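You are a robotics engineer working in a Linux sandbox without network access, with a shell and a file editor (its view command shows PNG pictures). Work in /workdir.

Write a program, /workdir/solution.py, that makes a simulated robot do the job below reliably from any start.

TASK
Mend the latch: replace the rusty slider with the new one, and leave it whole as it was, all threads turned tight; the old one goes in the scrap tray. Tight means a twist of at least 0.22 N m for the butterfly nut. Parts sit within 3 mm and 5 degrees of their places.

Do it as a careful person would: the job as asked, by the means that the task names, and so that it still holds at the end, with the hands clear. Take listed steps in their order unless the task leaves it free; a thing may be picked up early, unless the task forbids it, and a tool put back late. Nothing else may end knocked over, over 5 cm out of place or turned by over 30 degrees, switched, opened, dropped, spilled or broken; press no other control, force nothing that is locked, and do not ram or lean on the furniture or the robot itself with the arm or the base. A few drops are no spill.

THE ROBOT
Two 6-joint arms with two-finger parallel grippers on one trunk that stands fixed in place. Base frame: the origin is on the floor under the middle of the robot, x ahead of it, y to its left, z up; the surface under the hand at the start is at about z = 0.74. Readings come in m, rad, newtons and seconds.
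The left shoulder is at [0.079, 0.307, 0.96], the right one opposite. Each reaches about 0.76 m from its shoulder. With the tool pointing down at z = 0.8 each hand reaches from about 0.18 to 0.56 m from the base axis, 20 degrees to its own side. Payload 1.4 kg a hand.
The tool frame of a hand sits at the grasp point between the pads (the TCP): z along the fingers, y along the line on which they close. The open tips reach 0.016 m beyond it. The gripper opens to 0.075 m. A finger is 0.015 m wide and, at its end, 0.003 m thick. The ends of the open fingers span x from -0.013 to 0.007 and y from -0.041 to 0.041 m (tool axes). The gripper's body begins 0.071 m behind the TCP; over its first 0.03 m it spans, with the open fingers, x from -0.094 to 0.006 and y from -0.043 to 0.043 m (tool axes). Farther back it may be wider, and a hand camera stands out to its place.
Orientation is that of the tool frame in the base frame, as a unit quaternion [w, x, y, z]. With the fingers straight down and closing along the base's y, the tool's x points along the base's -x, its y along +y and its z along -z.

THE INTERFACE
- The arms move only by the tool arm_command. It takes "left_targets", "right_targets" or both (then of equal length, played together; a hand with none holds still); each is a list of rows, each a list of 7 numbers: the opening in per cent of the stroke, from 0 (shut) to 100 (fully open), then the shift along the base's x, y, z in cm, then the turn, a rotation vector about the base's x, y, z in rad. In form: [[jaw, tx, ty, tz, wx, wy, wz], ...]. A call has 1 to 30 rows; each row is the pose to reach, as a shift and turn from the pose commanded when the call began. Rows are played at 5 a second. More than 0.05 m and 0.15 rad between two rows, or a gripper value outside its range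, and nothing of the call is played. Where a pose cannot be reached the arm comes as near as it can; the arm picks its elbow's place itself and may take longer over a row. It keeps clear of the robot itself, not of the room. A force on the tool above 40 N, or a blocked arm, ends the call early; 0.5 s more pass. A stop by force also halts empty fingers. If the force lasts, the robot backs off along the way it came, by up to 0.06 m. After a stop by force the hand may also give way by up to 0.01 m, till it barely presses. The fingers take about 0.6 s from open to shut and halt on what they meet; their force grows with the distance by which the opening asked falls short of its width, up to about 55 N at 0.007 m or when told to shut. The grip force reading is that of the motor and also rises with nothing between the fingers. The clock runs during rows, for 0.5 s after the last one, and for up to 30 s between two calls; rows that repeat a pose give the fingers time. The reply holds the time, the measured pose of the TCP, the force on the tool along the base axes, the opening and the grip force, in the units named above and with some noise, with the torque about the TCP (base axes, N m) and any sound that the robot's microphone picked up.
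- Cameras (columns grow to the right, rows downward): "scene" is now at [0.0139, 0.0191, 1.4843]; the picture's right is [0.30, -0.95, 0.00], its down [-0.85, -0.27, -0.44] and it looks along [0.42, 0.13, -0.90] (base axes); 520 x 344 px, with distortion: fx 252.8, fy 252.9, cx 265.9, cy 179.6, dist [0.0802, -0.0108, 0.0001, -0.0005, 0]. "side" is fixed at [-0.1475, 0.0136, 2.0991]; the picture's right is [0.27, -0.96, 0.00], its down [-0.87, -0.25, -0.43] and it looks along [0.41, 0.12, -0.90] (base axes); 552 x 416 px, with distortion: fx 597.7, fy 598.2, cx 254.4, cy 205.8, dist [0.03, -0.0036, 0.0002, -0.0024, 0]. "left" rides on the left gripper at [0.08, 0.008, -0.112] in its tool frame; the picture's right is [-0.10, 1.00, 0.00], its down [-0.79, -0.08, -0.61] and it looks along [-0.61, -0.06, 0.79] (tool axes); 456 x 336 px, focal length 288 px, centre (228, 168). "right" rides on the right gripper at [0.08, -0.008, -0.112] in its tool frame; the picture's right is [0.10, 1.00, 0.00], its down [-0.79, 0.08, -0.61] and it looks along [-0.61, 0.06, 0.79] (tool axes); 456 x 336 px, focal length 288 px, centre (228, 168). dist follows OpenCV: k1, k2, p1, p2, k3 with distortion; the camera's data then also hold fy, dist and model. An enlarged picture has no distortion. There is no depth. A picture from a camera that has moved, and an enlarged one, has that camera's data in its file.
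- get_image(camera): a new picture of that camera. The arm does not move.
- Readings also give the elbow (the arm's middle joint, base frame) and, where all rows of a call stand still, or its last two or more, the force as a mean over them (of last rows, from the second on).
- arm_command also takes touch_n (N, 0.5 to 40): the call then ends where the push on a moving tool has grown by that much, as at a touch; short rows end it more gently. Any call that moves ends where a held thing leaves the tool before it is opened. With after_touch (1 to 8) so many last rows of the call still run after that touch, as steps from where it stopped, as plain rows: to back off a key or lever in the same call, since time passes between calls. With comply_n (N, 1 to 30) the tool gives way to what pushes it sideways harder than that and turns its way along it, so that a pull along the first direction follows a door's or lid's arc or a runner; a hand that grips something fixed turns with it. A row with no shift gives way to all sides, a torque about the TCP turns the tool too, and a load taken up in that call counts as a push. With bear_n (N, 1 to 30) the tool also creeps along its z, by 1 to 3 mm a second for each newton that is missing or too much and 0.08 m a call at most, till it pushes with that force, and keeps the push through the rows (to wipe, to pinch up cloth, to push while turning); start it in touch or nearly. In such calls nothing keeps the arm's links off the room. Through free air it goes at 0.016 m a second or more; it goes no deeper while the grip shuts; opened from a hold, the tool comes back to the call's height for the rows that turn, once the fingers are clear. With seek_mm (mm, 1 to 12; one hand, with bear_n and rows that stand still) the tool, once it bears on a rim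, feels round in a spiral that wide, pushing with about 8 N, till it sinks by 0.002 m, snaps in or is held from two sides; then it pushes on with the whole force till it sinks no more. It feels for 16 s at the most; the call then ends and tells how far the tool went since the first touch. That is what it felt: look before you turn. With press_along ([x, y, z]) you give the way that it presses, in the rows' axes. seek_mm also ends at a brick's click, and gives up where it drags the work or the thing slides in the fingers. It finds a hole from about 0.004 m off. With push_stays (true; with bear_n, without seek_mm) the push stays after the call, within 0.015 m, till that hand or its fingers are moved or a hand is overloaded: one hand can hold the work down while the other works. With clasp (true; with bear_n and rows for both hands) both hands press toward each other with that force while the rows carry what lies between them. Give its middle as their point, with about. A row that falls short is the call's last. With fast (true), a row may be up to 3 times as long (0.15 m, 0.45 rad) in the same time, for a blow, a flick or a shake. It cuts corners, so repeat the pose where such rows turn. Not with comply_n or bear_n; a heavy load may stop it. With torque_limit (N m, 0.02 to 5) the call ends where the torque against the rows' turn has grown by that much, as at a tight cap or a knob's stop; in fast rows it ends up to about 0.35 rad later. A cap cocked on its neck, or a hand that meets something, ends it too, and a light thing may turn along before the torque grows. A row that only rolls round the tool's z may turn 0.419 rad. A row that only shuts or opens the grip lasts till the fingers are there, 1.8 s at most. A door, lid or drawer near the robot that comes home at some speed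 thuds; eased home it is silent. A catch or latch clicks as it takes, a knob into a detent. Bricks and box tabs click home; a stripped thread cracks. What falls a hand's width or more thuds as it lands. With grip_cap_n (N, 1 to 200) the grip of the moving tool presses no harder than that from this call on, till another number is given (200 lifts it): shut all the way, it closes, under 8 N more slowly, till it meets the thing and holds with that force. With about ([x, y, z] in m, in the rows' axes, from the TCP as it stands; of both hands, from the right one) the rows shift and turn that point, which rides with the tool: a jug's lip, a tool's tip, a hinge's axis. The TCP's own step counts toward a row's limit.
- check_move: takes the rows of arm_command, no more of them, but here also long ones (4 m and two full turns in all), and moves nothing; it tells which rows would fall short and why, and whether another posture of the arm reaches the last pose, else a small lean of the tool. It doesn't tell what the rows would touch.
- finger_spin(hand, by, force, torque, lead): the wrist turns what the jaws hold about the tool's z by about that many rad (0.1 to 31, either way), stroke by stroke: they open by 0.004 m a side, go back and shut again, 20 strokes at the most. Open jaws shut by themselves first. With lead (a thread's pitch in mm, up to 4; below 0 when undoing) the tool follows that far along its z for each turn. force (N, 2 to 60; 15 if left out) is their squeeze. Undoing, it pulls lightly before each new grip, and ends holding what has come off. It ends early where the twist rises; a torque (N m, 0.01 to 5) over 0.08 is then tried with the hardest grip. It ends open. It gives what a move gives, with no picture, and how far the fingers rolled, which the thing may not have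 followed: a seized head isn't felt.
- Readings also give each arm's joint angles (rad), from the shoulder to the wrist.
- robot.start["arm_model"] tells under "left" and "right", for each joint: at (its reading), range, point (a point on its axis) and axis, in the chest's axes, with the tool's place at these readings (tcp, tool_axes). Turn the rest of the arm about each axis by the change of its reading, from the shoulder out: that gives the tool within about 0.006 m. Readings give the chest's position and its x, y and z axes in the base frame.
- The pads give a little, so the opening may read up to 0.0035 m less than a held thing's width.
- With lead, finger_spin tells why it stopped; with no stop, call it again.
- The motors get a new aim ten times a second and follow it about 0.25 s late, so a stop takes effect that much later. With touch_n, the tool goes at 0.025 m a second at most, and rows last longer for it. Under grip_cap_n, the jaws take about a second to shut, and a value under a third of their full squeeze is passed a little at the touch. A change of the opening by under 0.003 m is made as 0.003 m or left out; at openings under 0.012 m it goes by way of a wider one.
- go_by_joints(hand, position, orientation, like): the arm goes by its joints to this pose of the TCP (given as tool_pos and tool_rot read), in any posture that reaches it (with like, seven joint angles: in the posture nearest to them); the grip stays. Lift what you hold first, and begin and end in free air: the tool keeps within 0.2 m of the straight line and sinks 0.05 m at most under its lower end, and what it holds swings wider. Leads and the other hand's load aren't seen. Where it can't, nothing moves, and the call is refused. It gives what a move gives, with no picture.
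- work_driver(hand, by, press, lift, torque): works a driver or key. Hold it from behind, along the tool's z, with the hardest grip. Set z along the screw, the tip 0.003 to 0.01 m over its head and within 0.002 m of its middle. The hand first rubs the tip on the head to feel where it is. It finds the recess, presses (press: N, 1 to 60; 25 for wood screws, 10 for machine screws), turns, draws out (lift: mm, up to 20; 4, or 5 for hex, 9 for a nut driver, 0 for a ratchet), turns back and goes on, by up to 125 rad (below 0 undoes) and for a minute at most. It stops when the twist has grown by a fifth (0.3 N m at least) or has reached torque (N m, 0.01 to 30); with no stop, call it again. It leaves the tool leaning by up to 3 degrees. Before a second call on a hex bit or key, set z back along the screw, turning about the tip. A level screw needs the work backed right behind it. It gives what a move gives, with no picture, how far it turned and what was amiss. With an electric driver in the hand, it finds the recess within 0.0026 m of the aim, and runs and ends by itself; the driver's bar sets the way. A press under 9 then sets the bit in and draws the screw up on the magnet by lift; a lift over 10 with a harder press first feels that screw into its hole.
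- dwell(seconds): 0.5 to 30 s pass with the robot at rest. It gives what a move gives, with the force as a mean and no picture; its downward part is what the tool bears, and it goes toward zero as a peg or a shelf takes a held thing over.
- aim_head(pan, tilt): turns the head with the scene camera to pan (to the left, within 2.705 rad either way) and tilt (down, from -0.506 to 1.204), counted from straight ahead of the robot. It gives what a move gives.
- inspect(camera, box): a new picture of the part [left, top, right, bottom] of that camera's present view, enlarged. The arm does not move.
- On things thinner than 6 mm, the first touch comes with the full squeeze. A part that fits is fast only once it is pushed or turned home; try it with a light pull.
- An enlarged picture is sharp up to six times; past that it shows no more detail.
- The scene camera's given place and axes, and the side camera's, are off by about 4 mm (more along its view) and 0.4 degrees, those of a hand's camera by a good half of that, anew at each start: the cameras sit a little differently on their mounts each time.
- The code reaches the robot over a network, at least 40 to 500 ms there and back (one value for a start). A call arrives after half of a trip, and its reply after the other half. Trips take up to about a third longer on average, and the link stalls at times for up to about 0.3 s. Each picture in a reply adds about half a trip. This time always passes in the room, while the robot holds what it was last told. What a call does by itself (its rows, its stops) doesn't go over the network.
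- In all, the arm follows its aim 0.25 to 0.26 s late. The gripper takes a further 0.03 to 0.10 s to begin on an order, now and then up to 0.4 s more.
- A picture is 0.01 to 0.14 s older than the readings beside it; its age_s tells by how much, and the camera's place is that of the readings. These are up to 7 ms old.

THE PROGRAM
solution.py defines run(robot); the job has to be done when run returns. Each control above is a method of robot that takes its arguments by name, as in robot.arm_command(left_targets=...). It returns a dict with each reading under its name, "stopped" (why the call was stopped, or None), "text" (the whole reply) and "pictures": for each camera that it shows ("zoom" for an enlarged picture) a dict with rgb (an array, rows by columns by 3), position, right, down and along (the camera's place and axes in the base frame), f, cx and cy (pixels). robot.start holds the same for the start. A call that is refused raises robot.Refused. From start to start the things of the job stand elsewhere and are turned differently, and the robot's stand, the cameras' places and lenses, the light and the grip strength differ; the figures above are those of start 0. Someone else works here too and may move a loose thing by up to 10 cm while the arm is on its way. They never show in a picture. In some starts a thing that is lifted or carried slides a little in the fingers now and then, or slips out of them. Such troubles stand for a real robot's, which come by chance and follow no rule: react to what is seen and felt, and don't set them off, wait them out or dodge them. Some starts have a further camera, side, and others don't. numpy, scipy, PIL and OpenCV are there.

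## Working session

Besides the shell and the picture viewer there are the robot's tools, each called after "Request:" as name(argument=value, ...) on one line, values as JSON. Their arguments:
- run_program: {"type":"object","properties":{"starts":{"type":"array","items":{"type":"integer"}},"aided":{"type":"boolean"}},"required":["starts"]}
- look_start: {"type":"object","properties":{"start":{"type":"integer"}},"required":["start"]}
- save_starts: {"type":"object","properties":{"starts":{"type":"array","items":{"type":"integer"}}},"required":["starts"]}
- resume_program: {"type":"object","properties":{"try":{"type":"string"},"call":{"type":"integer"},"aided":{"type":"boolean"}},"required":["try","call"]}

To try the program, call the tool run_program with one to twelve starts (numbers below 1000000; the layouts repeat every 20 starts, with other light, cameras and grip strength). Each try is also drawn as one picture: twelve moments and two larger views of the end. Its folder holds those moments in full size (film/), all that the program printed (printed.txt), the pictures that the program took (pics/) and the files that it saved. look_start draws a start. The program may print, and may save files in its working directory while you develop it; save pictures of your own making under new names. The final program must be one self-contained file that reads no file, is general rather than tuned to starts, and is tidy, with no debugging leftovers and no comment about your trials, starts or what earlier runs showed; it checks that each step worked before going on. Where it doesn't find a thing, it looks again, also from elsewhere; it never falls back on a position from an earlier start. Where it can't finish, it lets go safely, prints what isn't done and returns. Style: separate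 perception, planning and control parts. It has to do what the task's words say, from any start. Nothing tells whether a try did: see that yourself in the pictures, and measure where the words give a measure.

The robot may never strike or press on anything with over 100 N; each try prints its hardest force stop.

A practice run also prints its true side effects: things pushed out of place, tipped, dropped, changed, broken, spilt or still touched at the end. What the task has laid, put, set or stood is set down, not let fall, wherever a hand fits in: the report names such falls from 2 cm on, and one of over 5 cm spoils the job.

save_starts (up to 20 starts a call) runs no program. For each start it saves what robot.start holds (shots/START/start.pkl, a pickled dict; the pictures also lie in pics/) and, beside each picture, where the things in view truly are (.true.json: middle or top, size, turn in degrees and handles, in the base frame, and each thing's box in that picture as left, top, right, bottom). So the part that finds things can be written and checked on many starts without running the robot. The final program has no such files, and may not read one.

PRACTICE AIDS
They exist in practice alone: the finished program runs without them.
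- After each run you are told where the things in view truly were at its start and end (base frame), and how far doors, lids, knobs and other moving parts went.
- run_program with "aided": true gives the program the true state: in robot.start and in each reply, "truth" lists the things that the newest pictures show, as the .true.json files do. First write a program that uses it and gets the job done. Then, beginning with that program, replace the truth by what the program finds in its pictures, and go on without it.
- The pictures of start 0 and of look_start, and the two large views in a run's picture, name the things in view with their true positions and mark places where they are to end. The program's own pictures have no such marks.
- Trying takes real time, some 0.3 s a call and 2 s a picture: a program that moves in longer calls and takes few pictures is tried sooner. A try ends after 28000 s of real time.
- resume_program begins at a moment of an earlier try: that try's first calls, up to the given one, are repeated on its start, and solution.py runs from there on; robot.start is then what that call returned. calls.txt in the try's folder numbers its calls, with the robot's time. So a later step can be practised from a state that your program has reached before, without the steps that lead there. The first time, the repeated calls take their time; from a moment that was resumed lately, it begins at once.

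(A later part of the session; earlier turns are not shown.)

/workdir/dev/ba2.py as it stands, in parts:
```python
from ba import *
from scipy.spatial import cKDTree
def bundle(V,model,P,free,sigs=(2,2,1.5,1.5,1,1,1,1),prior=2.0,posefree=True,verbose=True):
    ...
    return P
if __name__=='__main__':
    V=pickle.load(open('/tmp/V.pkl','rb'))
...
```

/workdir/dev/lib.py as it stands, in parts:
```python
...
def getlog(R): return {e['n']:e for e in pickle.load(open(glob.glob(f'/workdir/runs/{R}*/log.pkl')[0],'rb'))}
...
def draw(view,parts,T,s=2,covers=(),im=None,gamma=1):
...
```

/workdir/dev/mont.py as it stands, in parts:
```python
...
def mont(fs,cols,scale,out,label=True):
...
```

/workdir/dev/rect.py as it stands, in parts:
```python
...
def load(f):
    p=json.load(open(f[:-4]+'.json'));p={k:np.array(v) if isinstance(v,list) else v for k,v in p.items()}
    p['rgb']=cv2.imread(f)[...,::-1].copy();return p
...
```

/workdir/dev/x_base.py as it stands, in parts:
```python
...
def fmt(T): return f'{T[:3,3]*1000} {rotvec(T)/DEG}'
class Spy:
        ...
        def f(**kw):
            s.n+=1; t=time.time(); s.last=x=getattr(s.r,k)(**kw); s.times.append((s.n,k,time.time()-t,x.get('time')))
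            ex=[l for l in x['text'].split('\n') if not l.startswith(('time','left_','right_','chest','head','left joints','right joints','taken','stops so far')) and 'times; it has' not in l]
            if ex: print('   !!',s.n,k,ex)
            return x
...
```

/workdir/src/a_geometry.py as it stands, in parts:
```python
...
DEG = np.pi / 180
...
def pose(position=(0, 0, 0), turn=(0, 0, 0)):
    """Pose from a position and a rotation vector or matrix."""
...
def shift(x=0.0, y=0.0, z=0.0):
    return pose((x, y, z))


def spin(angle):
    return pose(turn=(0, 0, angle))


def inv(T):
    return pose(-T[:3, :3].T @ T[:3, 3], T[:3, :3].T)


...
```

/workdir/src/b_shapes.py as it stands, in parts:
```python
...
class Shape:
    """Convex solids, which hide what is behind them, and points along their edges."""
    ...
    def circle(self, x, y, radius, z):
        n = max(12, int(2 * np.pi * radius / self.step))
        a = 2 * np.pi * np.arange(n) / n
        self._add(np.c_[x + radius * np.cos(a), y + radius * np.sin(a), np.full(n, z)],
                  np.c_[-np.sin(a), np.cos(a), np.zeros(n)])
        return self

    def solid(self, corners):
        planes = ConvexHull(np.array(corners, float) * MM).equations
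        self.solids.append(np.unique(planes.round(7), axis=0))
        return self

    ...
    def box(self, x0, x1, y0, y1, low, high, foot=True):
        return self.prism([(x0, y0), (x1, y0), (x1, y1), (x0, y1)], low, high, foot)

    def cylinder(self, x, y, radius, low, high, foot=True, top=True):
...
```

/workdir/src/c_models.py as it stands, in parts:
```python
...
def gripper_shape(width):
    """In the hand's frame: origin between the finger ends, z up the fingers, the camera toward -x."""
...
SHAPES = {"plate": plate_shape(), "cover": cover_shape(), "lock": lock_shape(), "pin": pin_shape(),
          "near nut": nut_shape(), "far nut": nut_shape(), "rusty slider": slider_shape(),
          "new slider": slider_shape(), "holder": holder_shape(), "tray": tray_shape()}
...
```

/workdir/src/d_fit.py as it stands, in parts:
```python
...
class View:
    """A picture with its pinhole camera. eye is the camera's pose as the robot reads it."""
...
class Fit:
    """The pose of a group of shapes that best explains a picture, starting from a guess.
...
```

View /workdir/v/a.png

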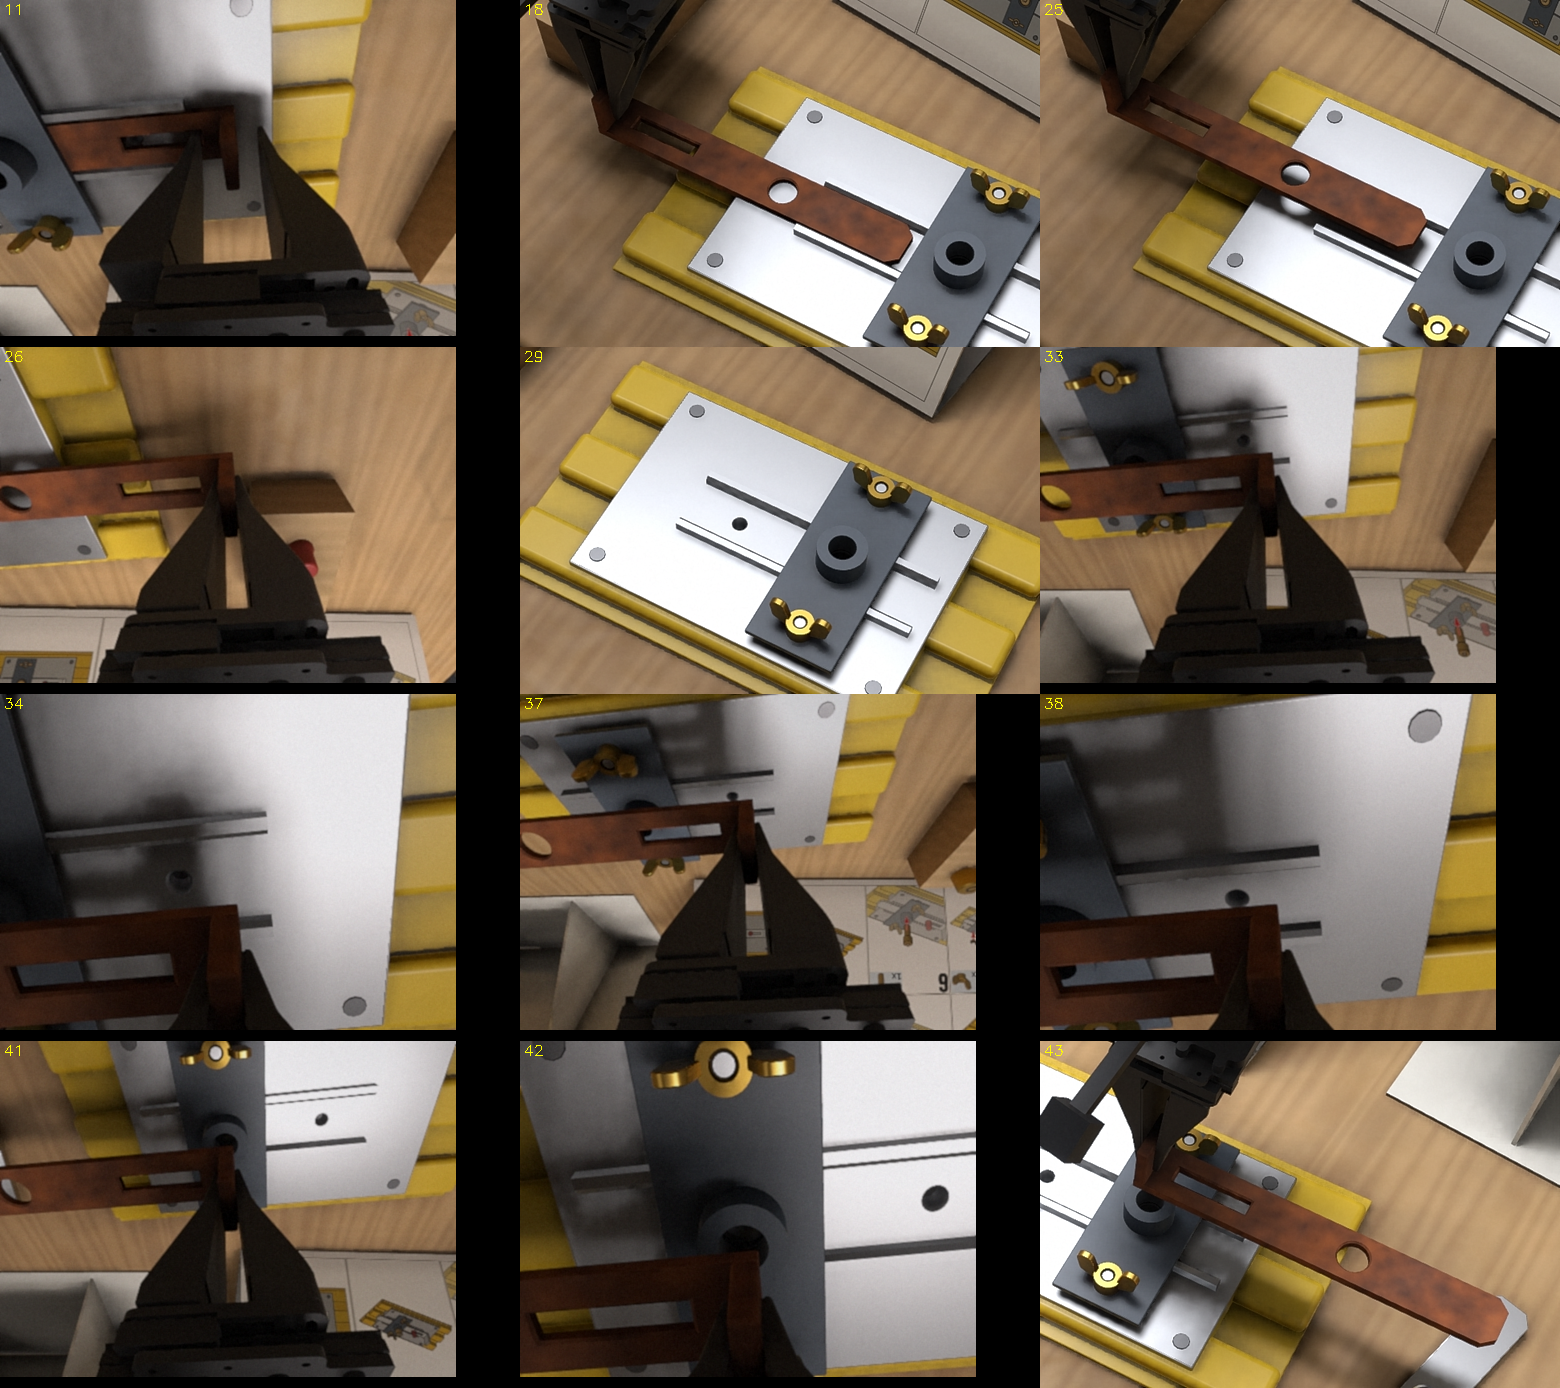

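```bash
cd /workdir/dev; sed -n '1p;26p;104p' ../runs/010_start1/calls.txt; python3 - <<'E'
s=open('ba2.py').read().split("if __name__")[0].replace('from ba import *','from lib import *')
open('bundle.py','w').write(s)
E
cat > t.py <<'E'
from bundle import *
L=getlog('010');L8=getlog('008')
G=pose((.384,.278,.74),(0,0,-84*DEG))
P0=dict(bx=150,by=88,bz=4,rx=148,ry=61.5,rw=15,rz=14.5,px=105,py=72,vx=92.3,vy=60.1,vz=18.8,g0=-61,g1=96,gi=15.8,go=19.8,gz=22,cz=28.6,bossz=45,hr=9,pr=4.5,pinx=-28,cx=40,ny=52,nz=38.6)
def model(p):
    g=type('P',(),p)
    s=Shape(2.0)
    s.box(-g.bx,g.bx,-g.by,g.by,0,g.bz)
    for y in (-g.ry,0,g.ry): s.box(-g.rx,g.rx,y-g.rw,y+g.rw,g.bz,g.rz)
    s.box(-g.px,g.px,-g.py,g.py,15,18)
    for a in (-1,1):
        for b in (-1,1): s.circle(a*g.vx,b*g.vy,5,g.vz)
        s.box(g.g0,g.g1,a*g.gi,a*g.go,18,g.gz)
        s.cylinder(g.cx,a*g.ny,8,g.cz,g.nz)
        for b in (-1,1): s.solid([(g.cx+b*x,a*g.ny+y,z) for x,z in ((7,31),(7,40),(11,51),(19,51),(19,40)) for y in (-2.5,2.5)])
    s.box(g.cx-28,g.cx+28,-67,67,25,g.cz).cylinder(g.cx,0,15,g.cz,g.bossz).circle(g.cx,0,g.hr,g.bossz).circle(g.pinx,0,g.pr,18)
    return s
V=[];ims=[]
for n in (29,33,34,37,38,41,42):
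    e=L[n];v=View(e['pic'])
    if n==29: f=Fit(v,v.eye,[(model(P0),np.eye(4))],G,[.006]*3+[.01]*3)
    else:
        H=e['pose'];f=Fit(v,H@e['mount'],[(model(P0),np.eye(4))],G,[.004]*3+[.015]*3,H[:3,3],[(gripper_shape(e['width']),H),(SHAPES['new slider'],H@inv(shift(-.102,0,.010)@spin(90*DEG)))])
    v.covers=f.covers;V.append([v,f.to_camera@f.pose])
P=bundle(V,model,P0,list(P0))
ims=[draw(v,[(model(P),np.eye(4))],T,1.5,v.covers) for v,T in (V[0],V[4])]
# holder
Q0=dict(x=55,y=30,z=40,a=26,b=-26,ra=9.3,rb=4.8)
def hm(p):
    g=type('P',(),p);return Shape().box(-g.x,g.x,-g.y,g.y,0,g.z).circle(g.a,0,g.ra,g.z).circle(g.b,0,g.rb,g.z)
V=[]
for fn in ('003_start0/pics/008','002_start0/pics/006'):
    v=View(load(f'../runs/{fn}_zoom.png'));f=Fit(v,v.eye,[(hm(Q0),np.eye(4))],shift(.44,.53,.74),[.006]*3+[.01]*3);V.append([v,f.to_camera@f.pose])
bundle(V,hm,Q0,['a','b','ra','rb'])
# lock / pin
def lm(p):
    g=type('P',(),p);return Shape(1.).cylinder(0,0,g.r,g.z0,35,top=False).cylinder(0,0,12,g.z1,51.4).circle(0,0,10.5,53).circle(0,0,5.2,53).circle(0,0,3,53)
def pm(p):
    g=type('P',(),p);return Shape(1.).cylinder(0,0,g.r,g.z0,18,top=False).cylinder(0,0,9,g.z1,g.z2).cylinder(0,0,g.r2,g.z2,38,foot=False)
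for ns,m,Q,z,fr in (((20,34),lm,dict(r=8.5,z0=1,z1=35),-.039,['r','z0','z1']),((59,73),pm,dict(r=4,z0=1,z1=19,z2=21,r2=7.3),-.0225,['r','z0','z1','z2','r2'])):
    V=[]
    for n in ns:
        e=L8[n];v=View(e['pic']);f=Fit(v,e['mount'],[(m(Q),np.eye(4))],shift(z=z),[.002,.001,.001,.002,.002,.001],(0,0,0),[(gripper_shape(e['width']),np.eye(4))]);v.covers=f.covers;V.append([v,f.to_camera@f.pose]);print(fmt(f.pose))
    Q=bundle(V,m,Q,fr,posefree=False)
    ims.append(np.hstack([draw(v,[(m(Q),np.eye(4))],T,1.5,v.covers,gamma=.6)[:,160:520] for v,T in V]))
mont(ims,2,1,'../v/a.png')
E
python3 t.py
```

```text
1 3.8 s arm_command
26 65.5 s arm_command
104 247.5 s get_image
q [0.7 0.6 0.5 0.6 0.6 0.6 0.6]
bx=150.71(0.09), by=88.50(0.05), bz=4.22(0.05), rx=149.04(0.09), ry=61.10(0.03), rw=14.41(0.02), rz=13.94(0.04), px=105.15(0.06), py=72.31(0.03), vx=92.56(0.06), vy=60.30(0.05), vz=18.71(0.07), g0=-60.36(0.06), g1=96.05(0.13), gi=15.75(0.02), go=19.88(0.02), gz=21.88(0.04), cz=28.47(0.06), bossz=44.76(0.11), hr=8.15(0.05), pr=4.48(0.04), pinx=-28.31(0.07), cx=40.17(0.04), ny=52.36(0.05), nz=38.83(0.11)
q [0.8 0.8]
a=26.25(0.09), b=-25.95(0.12), ra=9.21(0.06), rb=4.69(0.08)
[ -1.4  -0.3 -40.1] [-0. -0. -0.]
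[ -1.4  -0.2 -40.2] [ 0. -0. -0.]
q [0.6 0.6]
r=8.19(0.02), z0=0.29(0.09), z1=35.38(0.04)
[  0.2  -0.3 -22.9] [-0. -0.  0.]
[ -0.1  -0.1 -23.2] [ 0. -0.  0.]
q [0.4 0.5]
r=3.54(0.05), z0=1.97(0.15), z1=19.17(0.05), z2=21.33(0.13), r2=7.18(0.02)
```

View /workdir/v/a.png

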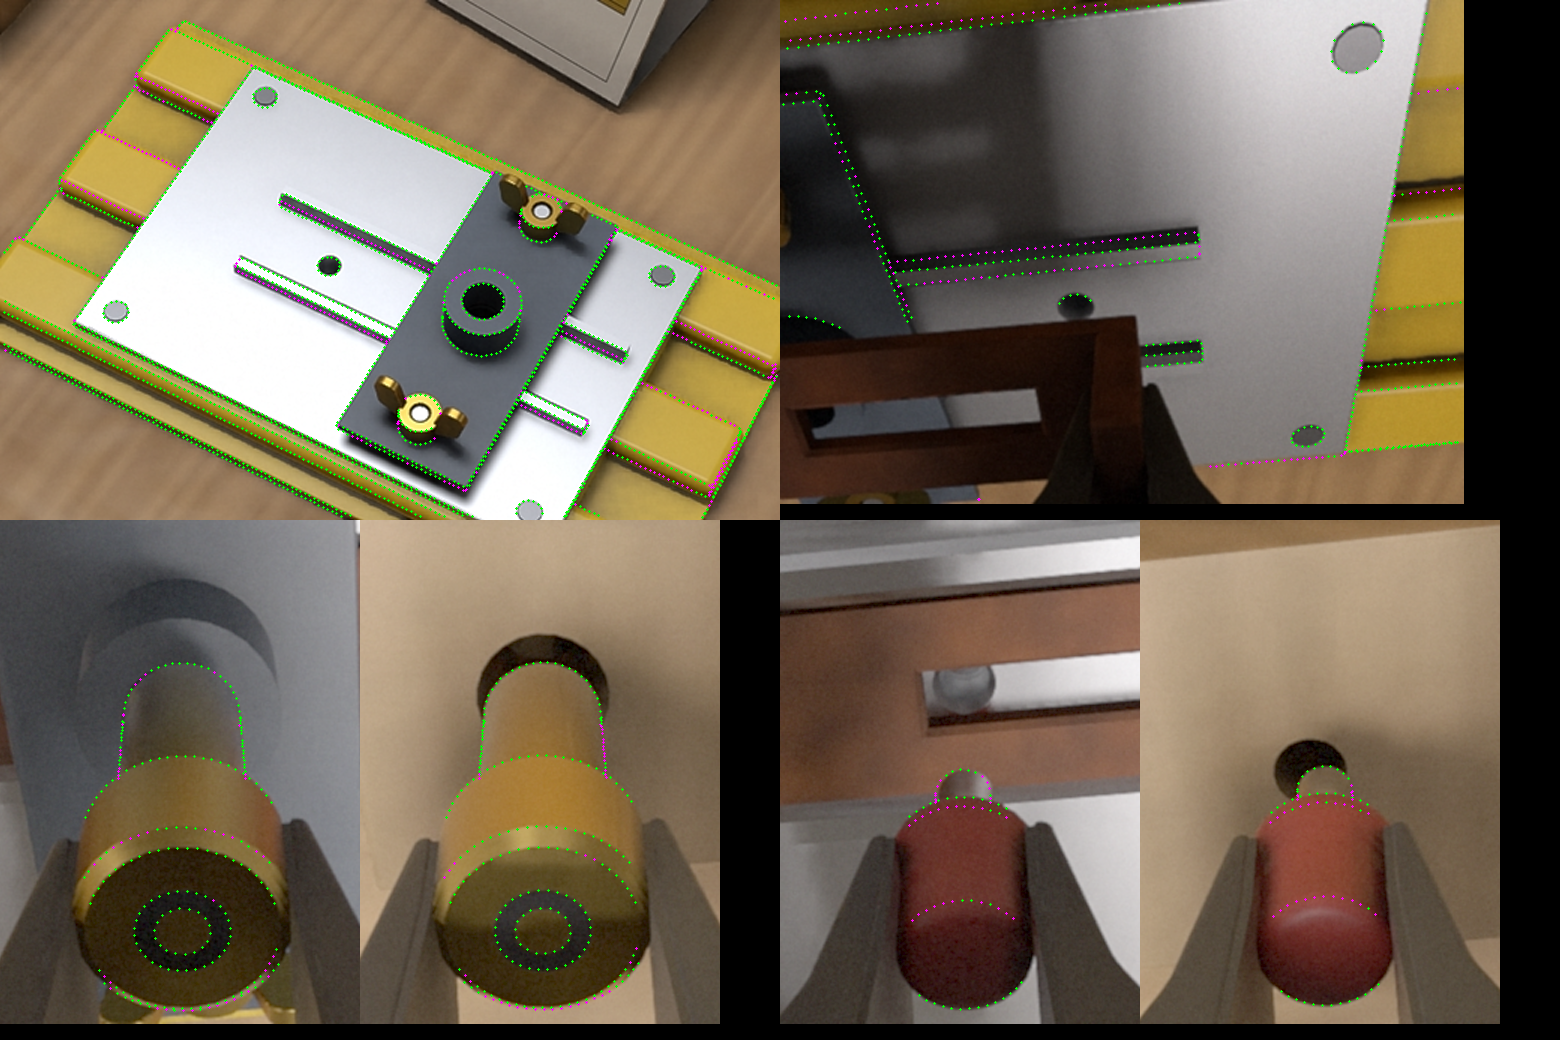

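```bash
cd /workdir && ls -la . src dev runs && cat src/a_geometry.py src/b_shapes.py
```

```text
.:
total 96
drwxr-xr-x  9 agent agent  4096 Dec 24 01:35 .
drwxr-xr-x 22 root  root   4096 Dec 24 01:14 ..
-rw-r--r--  1 agent agent 21202 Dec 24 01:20 all.txt
drwxr-xr-x  2 agent agent  4096 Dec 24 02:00 dev
drwxr-xr-x  2 agent agent  4096 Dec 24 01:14 pics
drwxr-xr-x 13 agent agent  4096 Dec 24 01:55 runs
drwxr-xr-x 22 agent agent  4096 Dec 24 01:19 shots
-rw-r--r--  1 agent agent 31750 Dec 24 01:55 solution.py
drwxr-xr-x  2 agent agent  4096 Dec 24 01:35 src
drwxr-xr-x  3 agent agent  4096 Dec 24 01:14 start0
drwxr-xr-x  2 agent agent  4096 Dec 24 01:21 v

dev:
total 88
drwxr-xr-x 2 agent agent 4096 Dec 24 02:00 .
drwxr-xr-x 9 agent agent 4096 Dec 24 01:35 ..
-rw-r--r-- 1 agent agent 1266 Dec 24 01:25 P.pkl
-rw-r--r-- 1 agent agent 4513 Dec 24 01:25 ba.py
-rw-r--r-- 1 agent agent 2332 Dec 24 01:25 ba2.py
-rw-r--r-- 1 agent agent  247 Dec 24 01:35 build.py
-rw-r--r-- 1 agent agent 1436 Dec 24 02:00 bundle.py
-rw-r--r-- 1 agent agent 1094 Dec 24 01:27 f1.py
-rw-r--r-- 1 agent agent 2534 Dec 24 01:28 f2.py
-rw-r--r-- 1 agent agent 1493 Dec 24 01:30 h1.py
-rw-r--r-- 1 agent agent  694 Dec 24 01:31 h2.py
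-rw-r--r-- 1 agent agent 1976 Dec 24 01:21 kin.py
-rw-r--r-- 1 agent agent 1243 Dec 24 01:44 lib.py
-rw-r--r-- 1 agent agent  760 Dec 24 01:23 mont.py
-rw-r--r-- 1 agent agent 1249 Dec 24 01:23 rect.py
-rw-r--r-- 1 agent agent  392 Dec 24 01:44 show.py
-rw-r--r-- 1 agent agent 2766 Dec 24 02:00 t.py
-rw-r--r-- 1 agent agent 2123 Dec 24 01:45 x1.py
-rw-r--r-- 1 agent agent  922 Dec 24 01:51 x2.py
-rw-r--r-- 1 agent agent 1855 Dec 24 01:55 x3.py
-rw-r--r-- 1 agent agent 2853 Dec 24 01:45 x_base.py

runs:
total 52
drwxr-xr-x 13 agent agent 4096 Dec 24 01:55 .
drwxr-xr-x  9 agent agent 4096 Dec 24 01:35 ..
drwxr-xr-x  4 agent agent 4096 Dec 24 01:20 002_start0
drwxr-xr-x  4 agent agent 4096 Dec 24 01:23 003_start0
drwxr-xr-x  4 agent agent 4096 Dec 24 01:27 004_start0
drwxr-xr-x  4 agent agent 4096 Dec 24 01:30 005_start1
drwxr-xr-x  4 agent agent 4096 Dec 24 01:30 005_start3
drwxr-xr-x  4 agent agent 4096 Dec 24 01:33 006_start3
drwxr-xr-x  4 agent agent 4096 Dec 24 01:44 007_start1
drwxr-xr-x  4 agent agent 4096 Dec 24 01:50 008_start1
drwxr-xr-x  4 agent agent 4096 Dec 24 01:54 009_start1
drwxr-xr-x  4 agent agent 4096 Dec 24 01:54 009_start8
drwxr-xr-x  4 agent agent 4096 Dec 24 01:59 010_start1

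src:
total 40
drwxr-xr-x 2 agent agent  4096 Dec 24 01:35 .
drwxr-xr-x 9 agent agent  4096 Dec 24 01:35 ..
-rw-r--r-- 1 agent agent  1747 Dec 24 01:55 a_geometry.py
-rw-r--r-- 1 agent agent  3930 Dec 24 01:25 b_shapes.py
-rw-r--r-- 1 agent agent  3475 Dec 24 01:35 c_models.py
-rw-r--r-- 1 agent agent 10944 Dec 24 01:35 d_fit.py
-rw-r--r-- 1 agent agent  6946 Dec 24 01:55 g_arm.py
import itertools

import cv2
import numpy as np
from scipy.spatial import ConvexHull
from scipy.spatial.transform import Rotation

MM = 0.001
DEG = np.pi / 180
UP = np.array([0.0, 0.0, 1.0])


# ======================================================================================
# Geometry: poses are 4 x 4 matrices, in metres
# ======================================================================================

def pose(position=(0, 0, 0), turn=(0, 0, 0)):
    """Pose from a position and a rotation vector or matrix."""
    T = np.eye(4)
    turn = np.asarray(turn, float)
    T[:3, :3] = turn if turn.ndim == 2 else cv2.Rodrigues(turn)[0]
    T[:3, 3] = position
    return T


def shift(x=0.0, y=0.0, z=0.0):
    return pose((x, y, z))


def spin(angle):
    return pose(turn=(0, 0, angle))


def inv(T):
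    return pose(-T[:3, :3].T @ T[:3, 3], T[:3, :3].T)


def apply(T, points):
    return np.asarray(points, float) @ T[:3, :3].T + T[:3, 3]


def rotvec(T):
    return Rotation.from_matrix(T[:3, :3]).as_rotvec()


def yaw_of(T):
    return np.arctan2(T[1, 0], T[0, 0])


def tilt_of(T):
    return np.arccos(np.clip(T[2, 2], -1, 1))


def wrap(angle, period=2 * np.pi):
    return (angle + period / 2) % period - period / 2


def norm(v):
    return float(np.linalg.norm(v))


def unit(v):
    return v / np.maximum(np.linalg.norm(v, axis=-1, keepdims=True), 1e-12)


def gap(A, B):
    """The shift and the turn (6 numbers, outer axes) that take pose A to pose B."""
    return np.r_[B[:3, 3] - A[:3, 3], rotvec(B[:3, :3] @ A[:3, :3].T)]


def nudged(T, step):
    """Pose T shifted and turned about its own origin by step (6 numbers, outer axes)."""
    return pose(T[:3, 3] + step[:3], pose(turn=step[3:])[:3, :3] @ T[:3, :3])


# ======================================================================================
# Perception 1: shapes of the things (sizes in mm, z = 0 at each thing's foot)
# ======================================================================================

class Shape:
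    """Convex solids, which hide what is behind them, and points along their edges."""

    def __init__(self, step=2.0):
        self.step = step
        self.points = np.zeros((0, 3))
        self.tangents = np.zeros((0, 3))
        self.solids = []
        self.barrels = []

    def _add(self, points, tangents):
        self.points = np.vstack([self.points, points * MM])
        self.tangents = np.vstack([self.tangents, unit(tangents)])

    def line(self, a, b):
        a, b = np.array(a, float), np.array(b, float)
        n = max(1, int(norm(b - a) / self.step + 0.37))
        self._add(a + np.outer((np.arange(n) + 0.5) / n, b - a), np.tile(b - a, (n, 1)))
        return self

    def outline(self, corners, z):
        for a, b in zip(corners, np.roll(corners, -1, axis=0)):
            self.line((*a, z), (*b, z))
        return self

    def circle(self, x, y, radius, z):
        n = max(12, int(2 * np.pi * radius / self.step))
        a = 2 * np.pi * np.arange(n) / n
        self._add(np.c_[x + radius * np.cos(a), y + radius * np.sin(a), np.full(n, z)],
                  np.c_[-np.sin(a), np.cos(a), np.zeros(n)])
        return self

    def solid(self, corners):
        planes = ConvexHull(np.array(corners, float) * MM).equations
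        self.solids.append(np.unique(planes.round(7), axis=0))
        return self

    def prism(self, corners, low, high, foot=True):
        self.solid([(*c, z) for c in corners for z in (low, high)]).outline(corners, high)
        if foot:
            self.outline(corners, low)
        for c in corners:
            self.line((*c, low), (*c, high))
        return self

    def box(self, x0, x1, y0, y1, low, high, foot=True):
        return self.prism([(x0, y0), (x1, y0), (x1, y1), (x0, y1)], low, high, foot)

    def cylinder(self, x, y, radius, low, high, foot=True, top=True):
        a = np.arange(14) * np.pi / 7
        self.solid([(x + radius * np.cos(t), y + radius * np.sin(t), z) for t in a for z in (low, high)])
        self.barrels.append(np.array([x, y, radius, low, high]) * MM)
        if top:
            self.circle(x, y, radius, high)
        if foot:
            self.circle(x, y, radius, low)
        return self

    def edges(self, eye):
        """Edge points and their directions, with the flanks of cylinders as seen from eye."""
        points, tangents = [self.points], [self.tangents]
        for x, y, radius, low, high in self.barrels:
            away = np.hypot(eye[0] - x, eye[1] - y)
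            if away < 1.2 * radius:
                continue
            n = max(1, int((high - low) / (self.step * MM) + 0.37))
            z = low + (np.arange(n) + 0.5) / n * (high - low)
            for side in (-1, 1):
                a = np.arctan2(eye[1] - y, eye[0] - x) + side * np.arccos(radius / away)
                points.append(np.c_[np.full(n, x + radius * np.cos(a)), np.full(n, y + radius * np.sin(a)), z])
                tangents.append(np.tile(UP, (n, 1)))
        return np.vstack(points), np.vstack(tangents)

    def hides(self, eye, points, margin=-0.15 * MM):
        """Which of the points lie behind this shape, grown by margin, as seen from eye."""
        hidden = np.zeros(len(points), bool)
        for planes in self.solids:
            at_point = points @ planes[:, :3].T + planes[:, 3] - margin
            rate = planes[:, :3] @ eye + planes[:, 3] - margin - at_point
            cross = -at_point / np.where(np.abs(rate) < 1e-12, 1e-12, rate)
            enter = np.where(rate < 0, cross, 0).max(1).clip(0)
            leave = np.where(rate >= 0, cross, 1).min(1).clip(None, 1)
            hidden |= enter < leave
        return hidden
```

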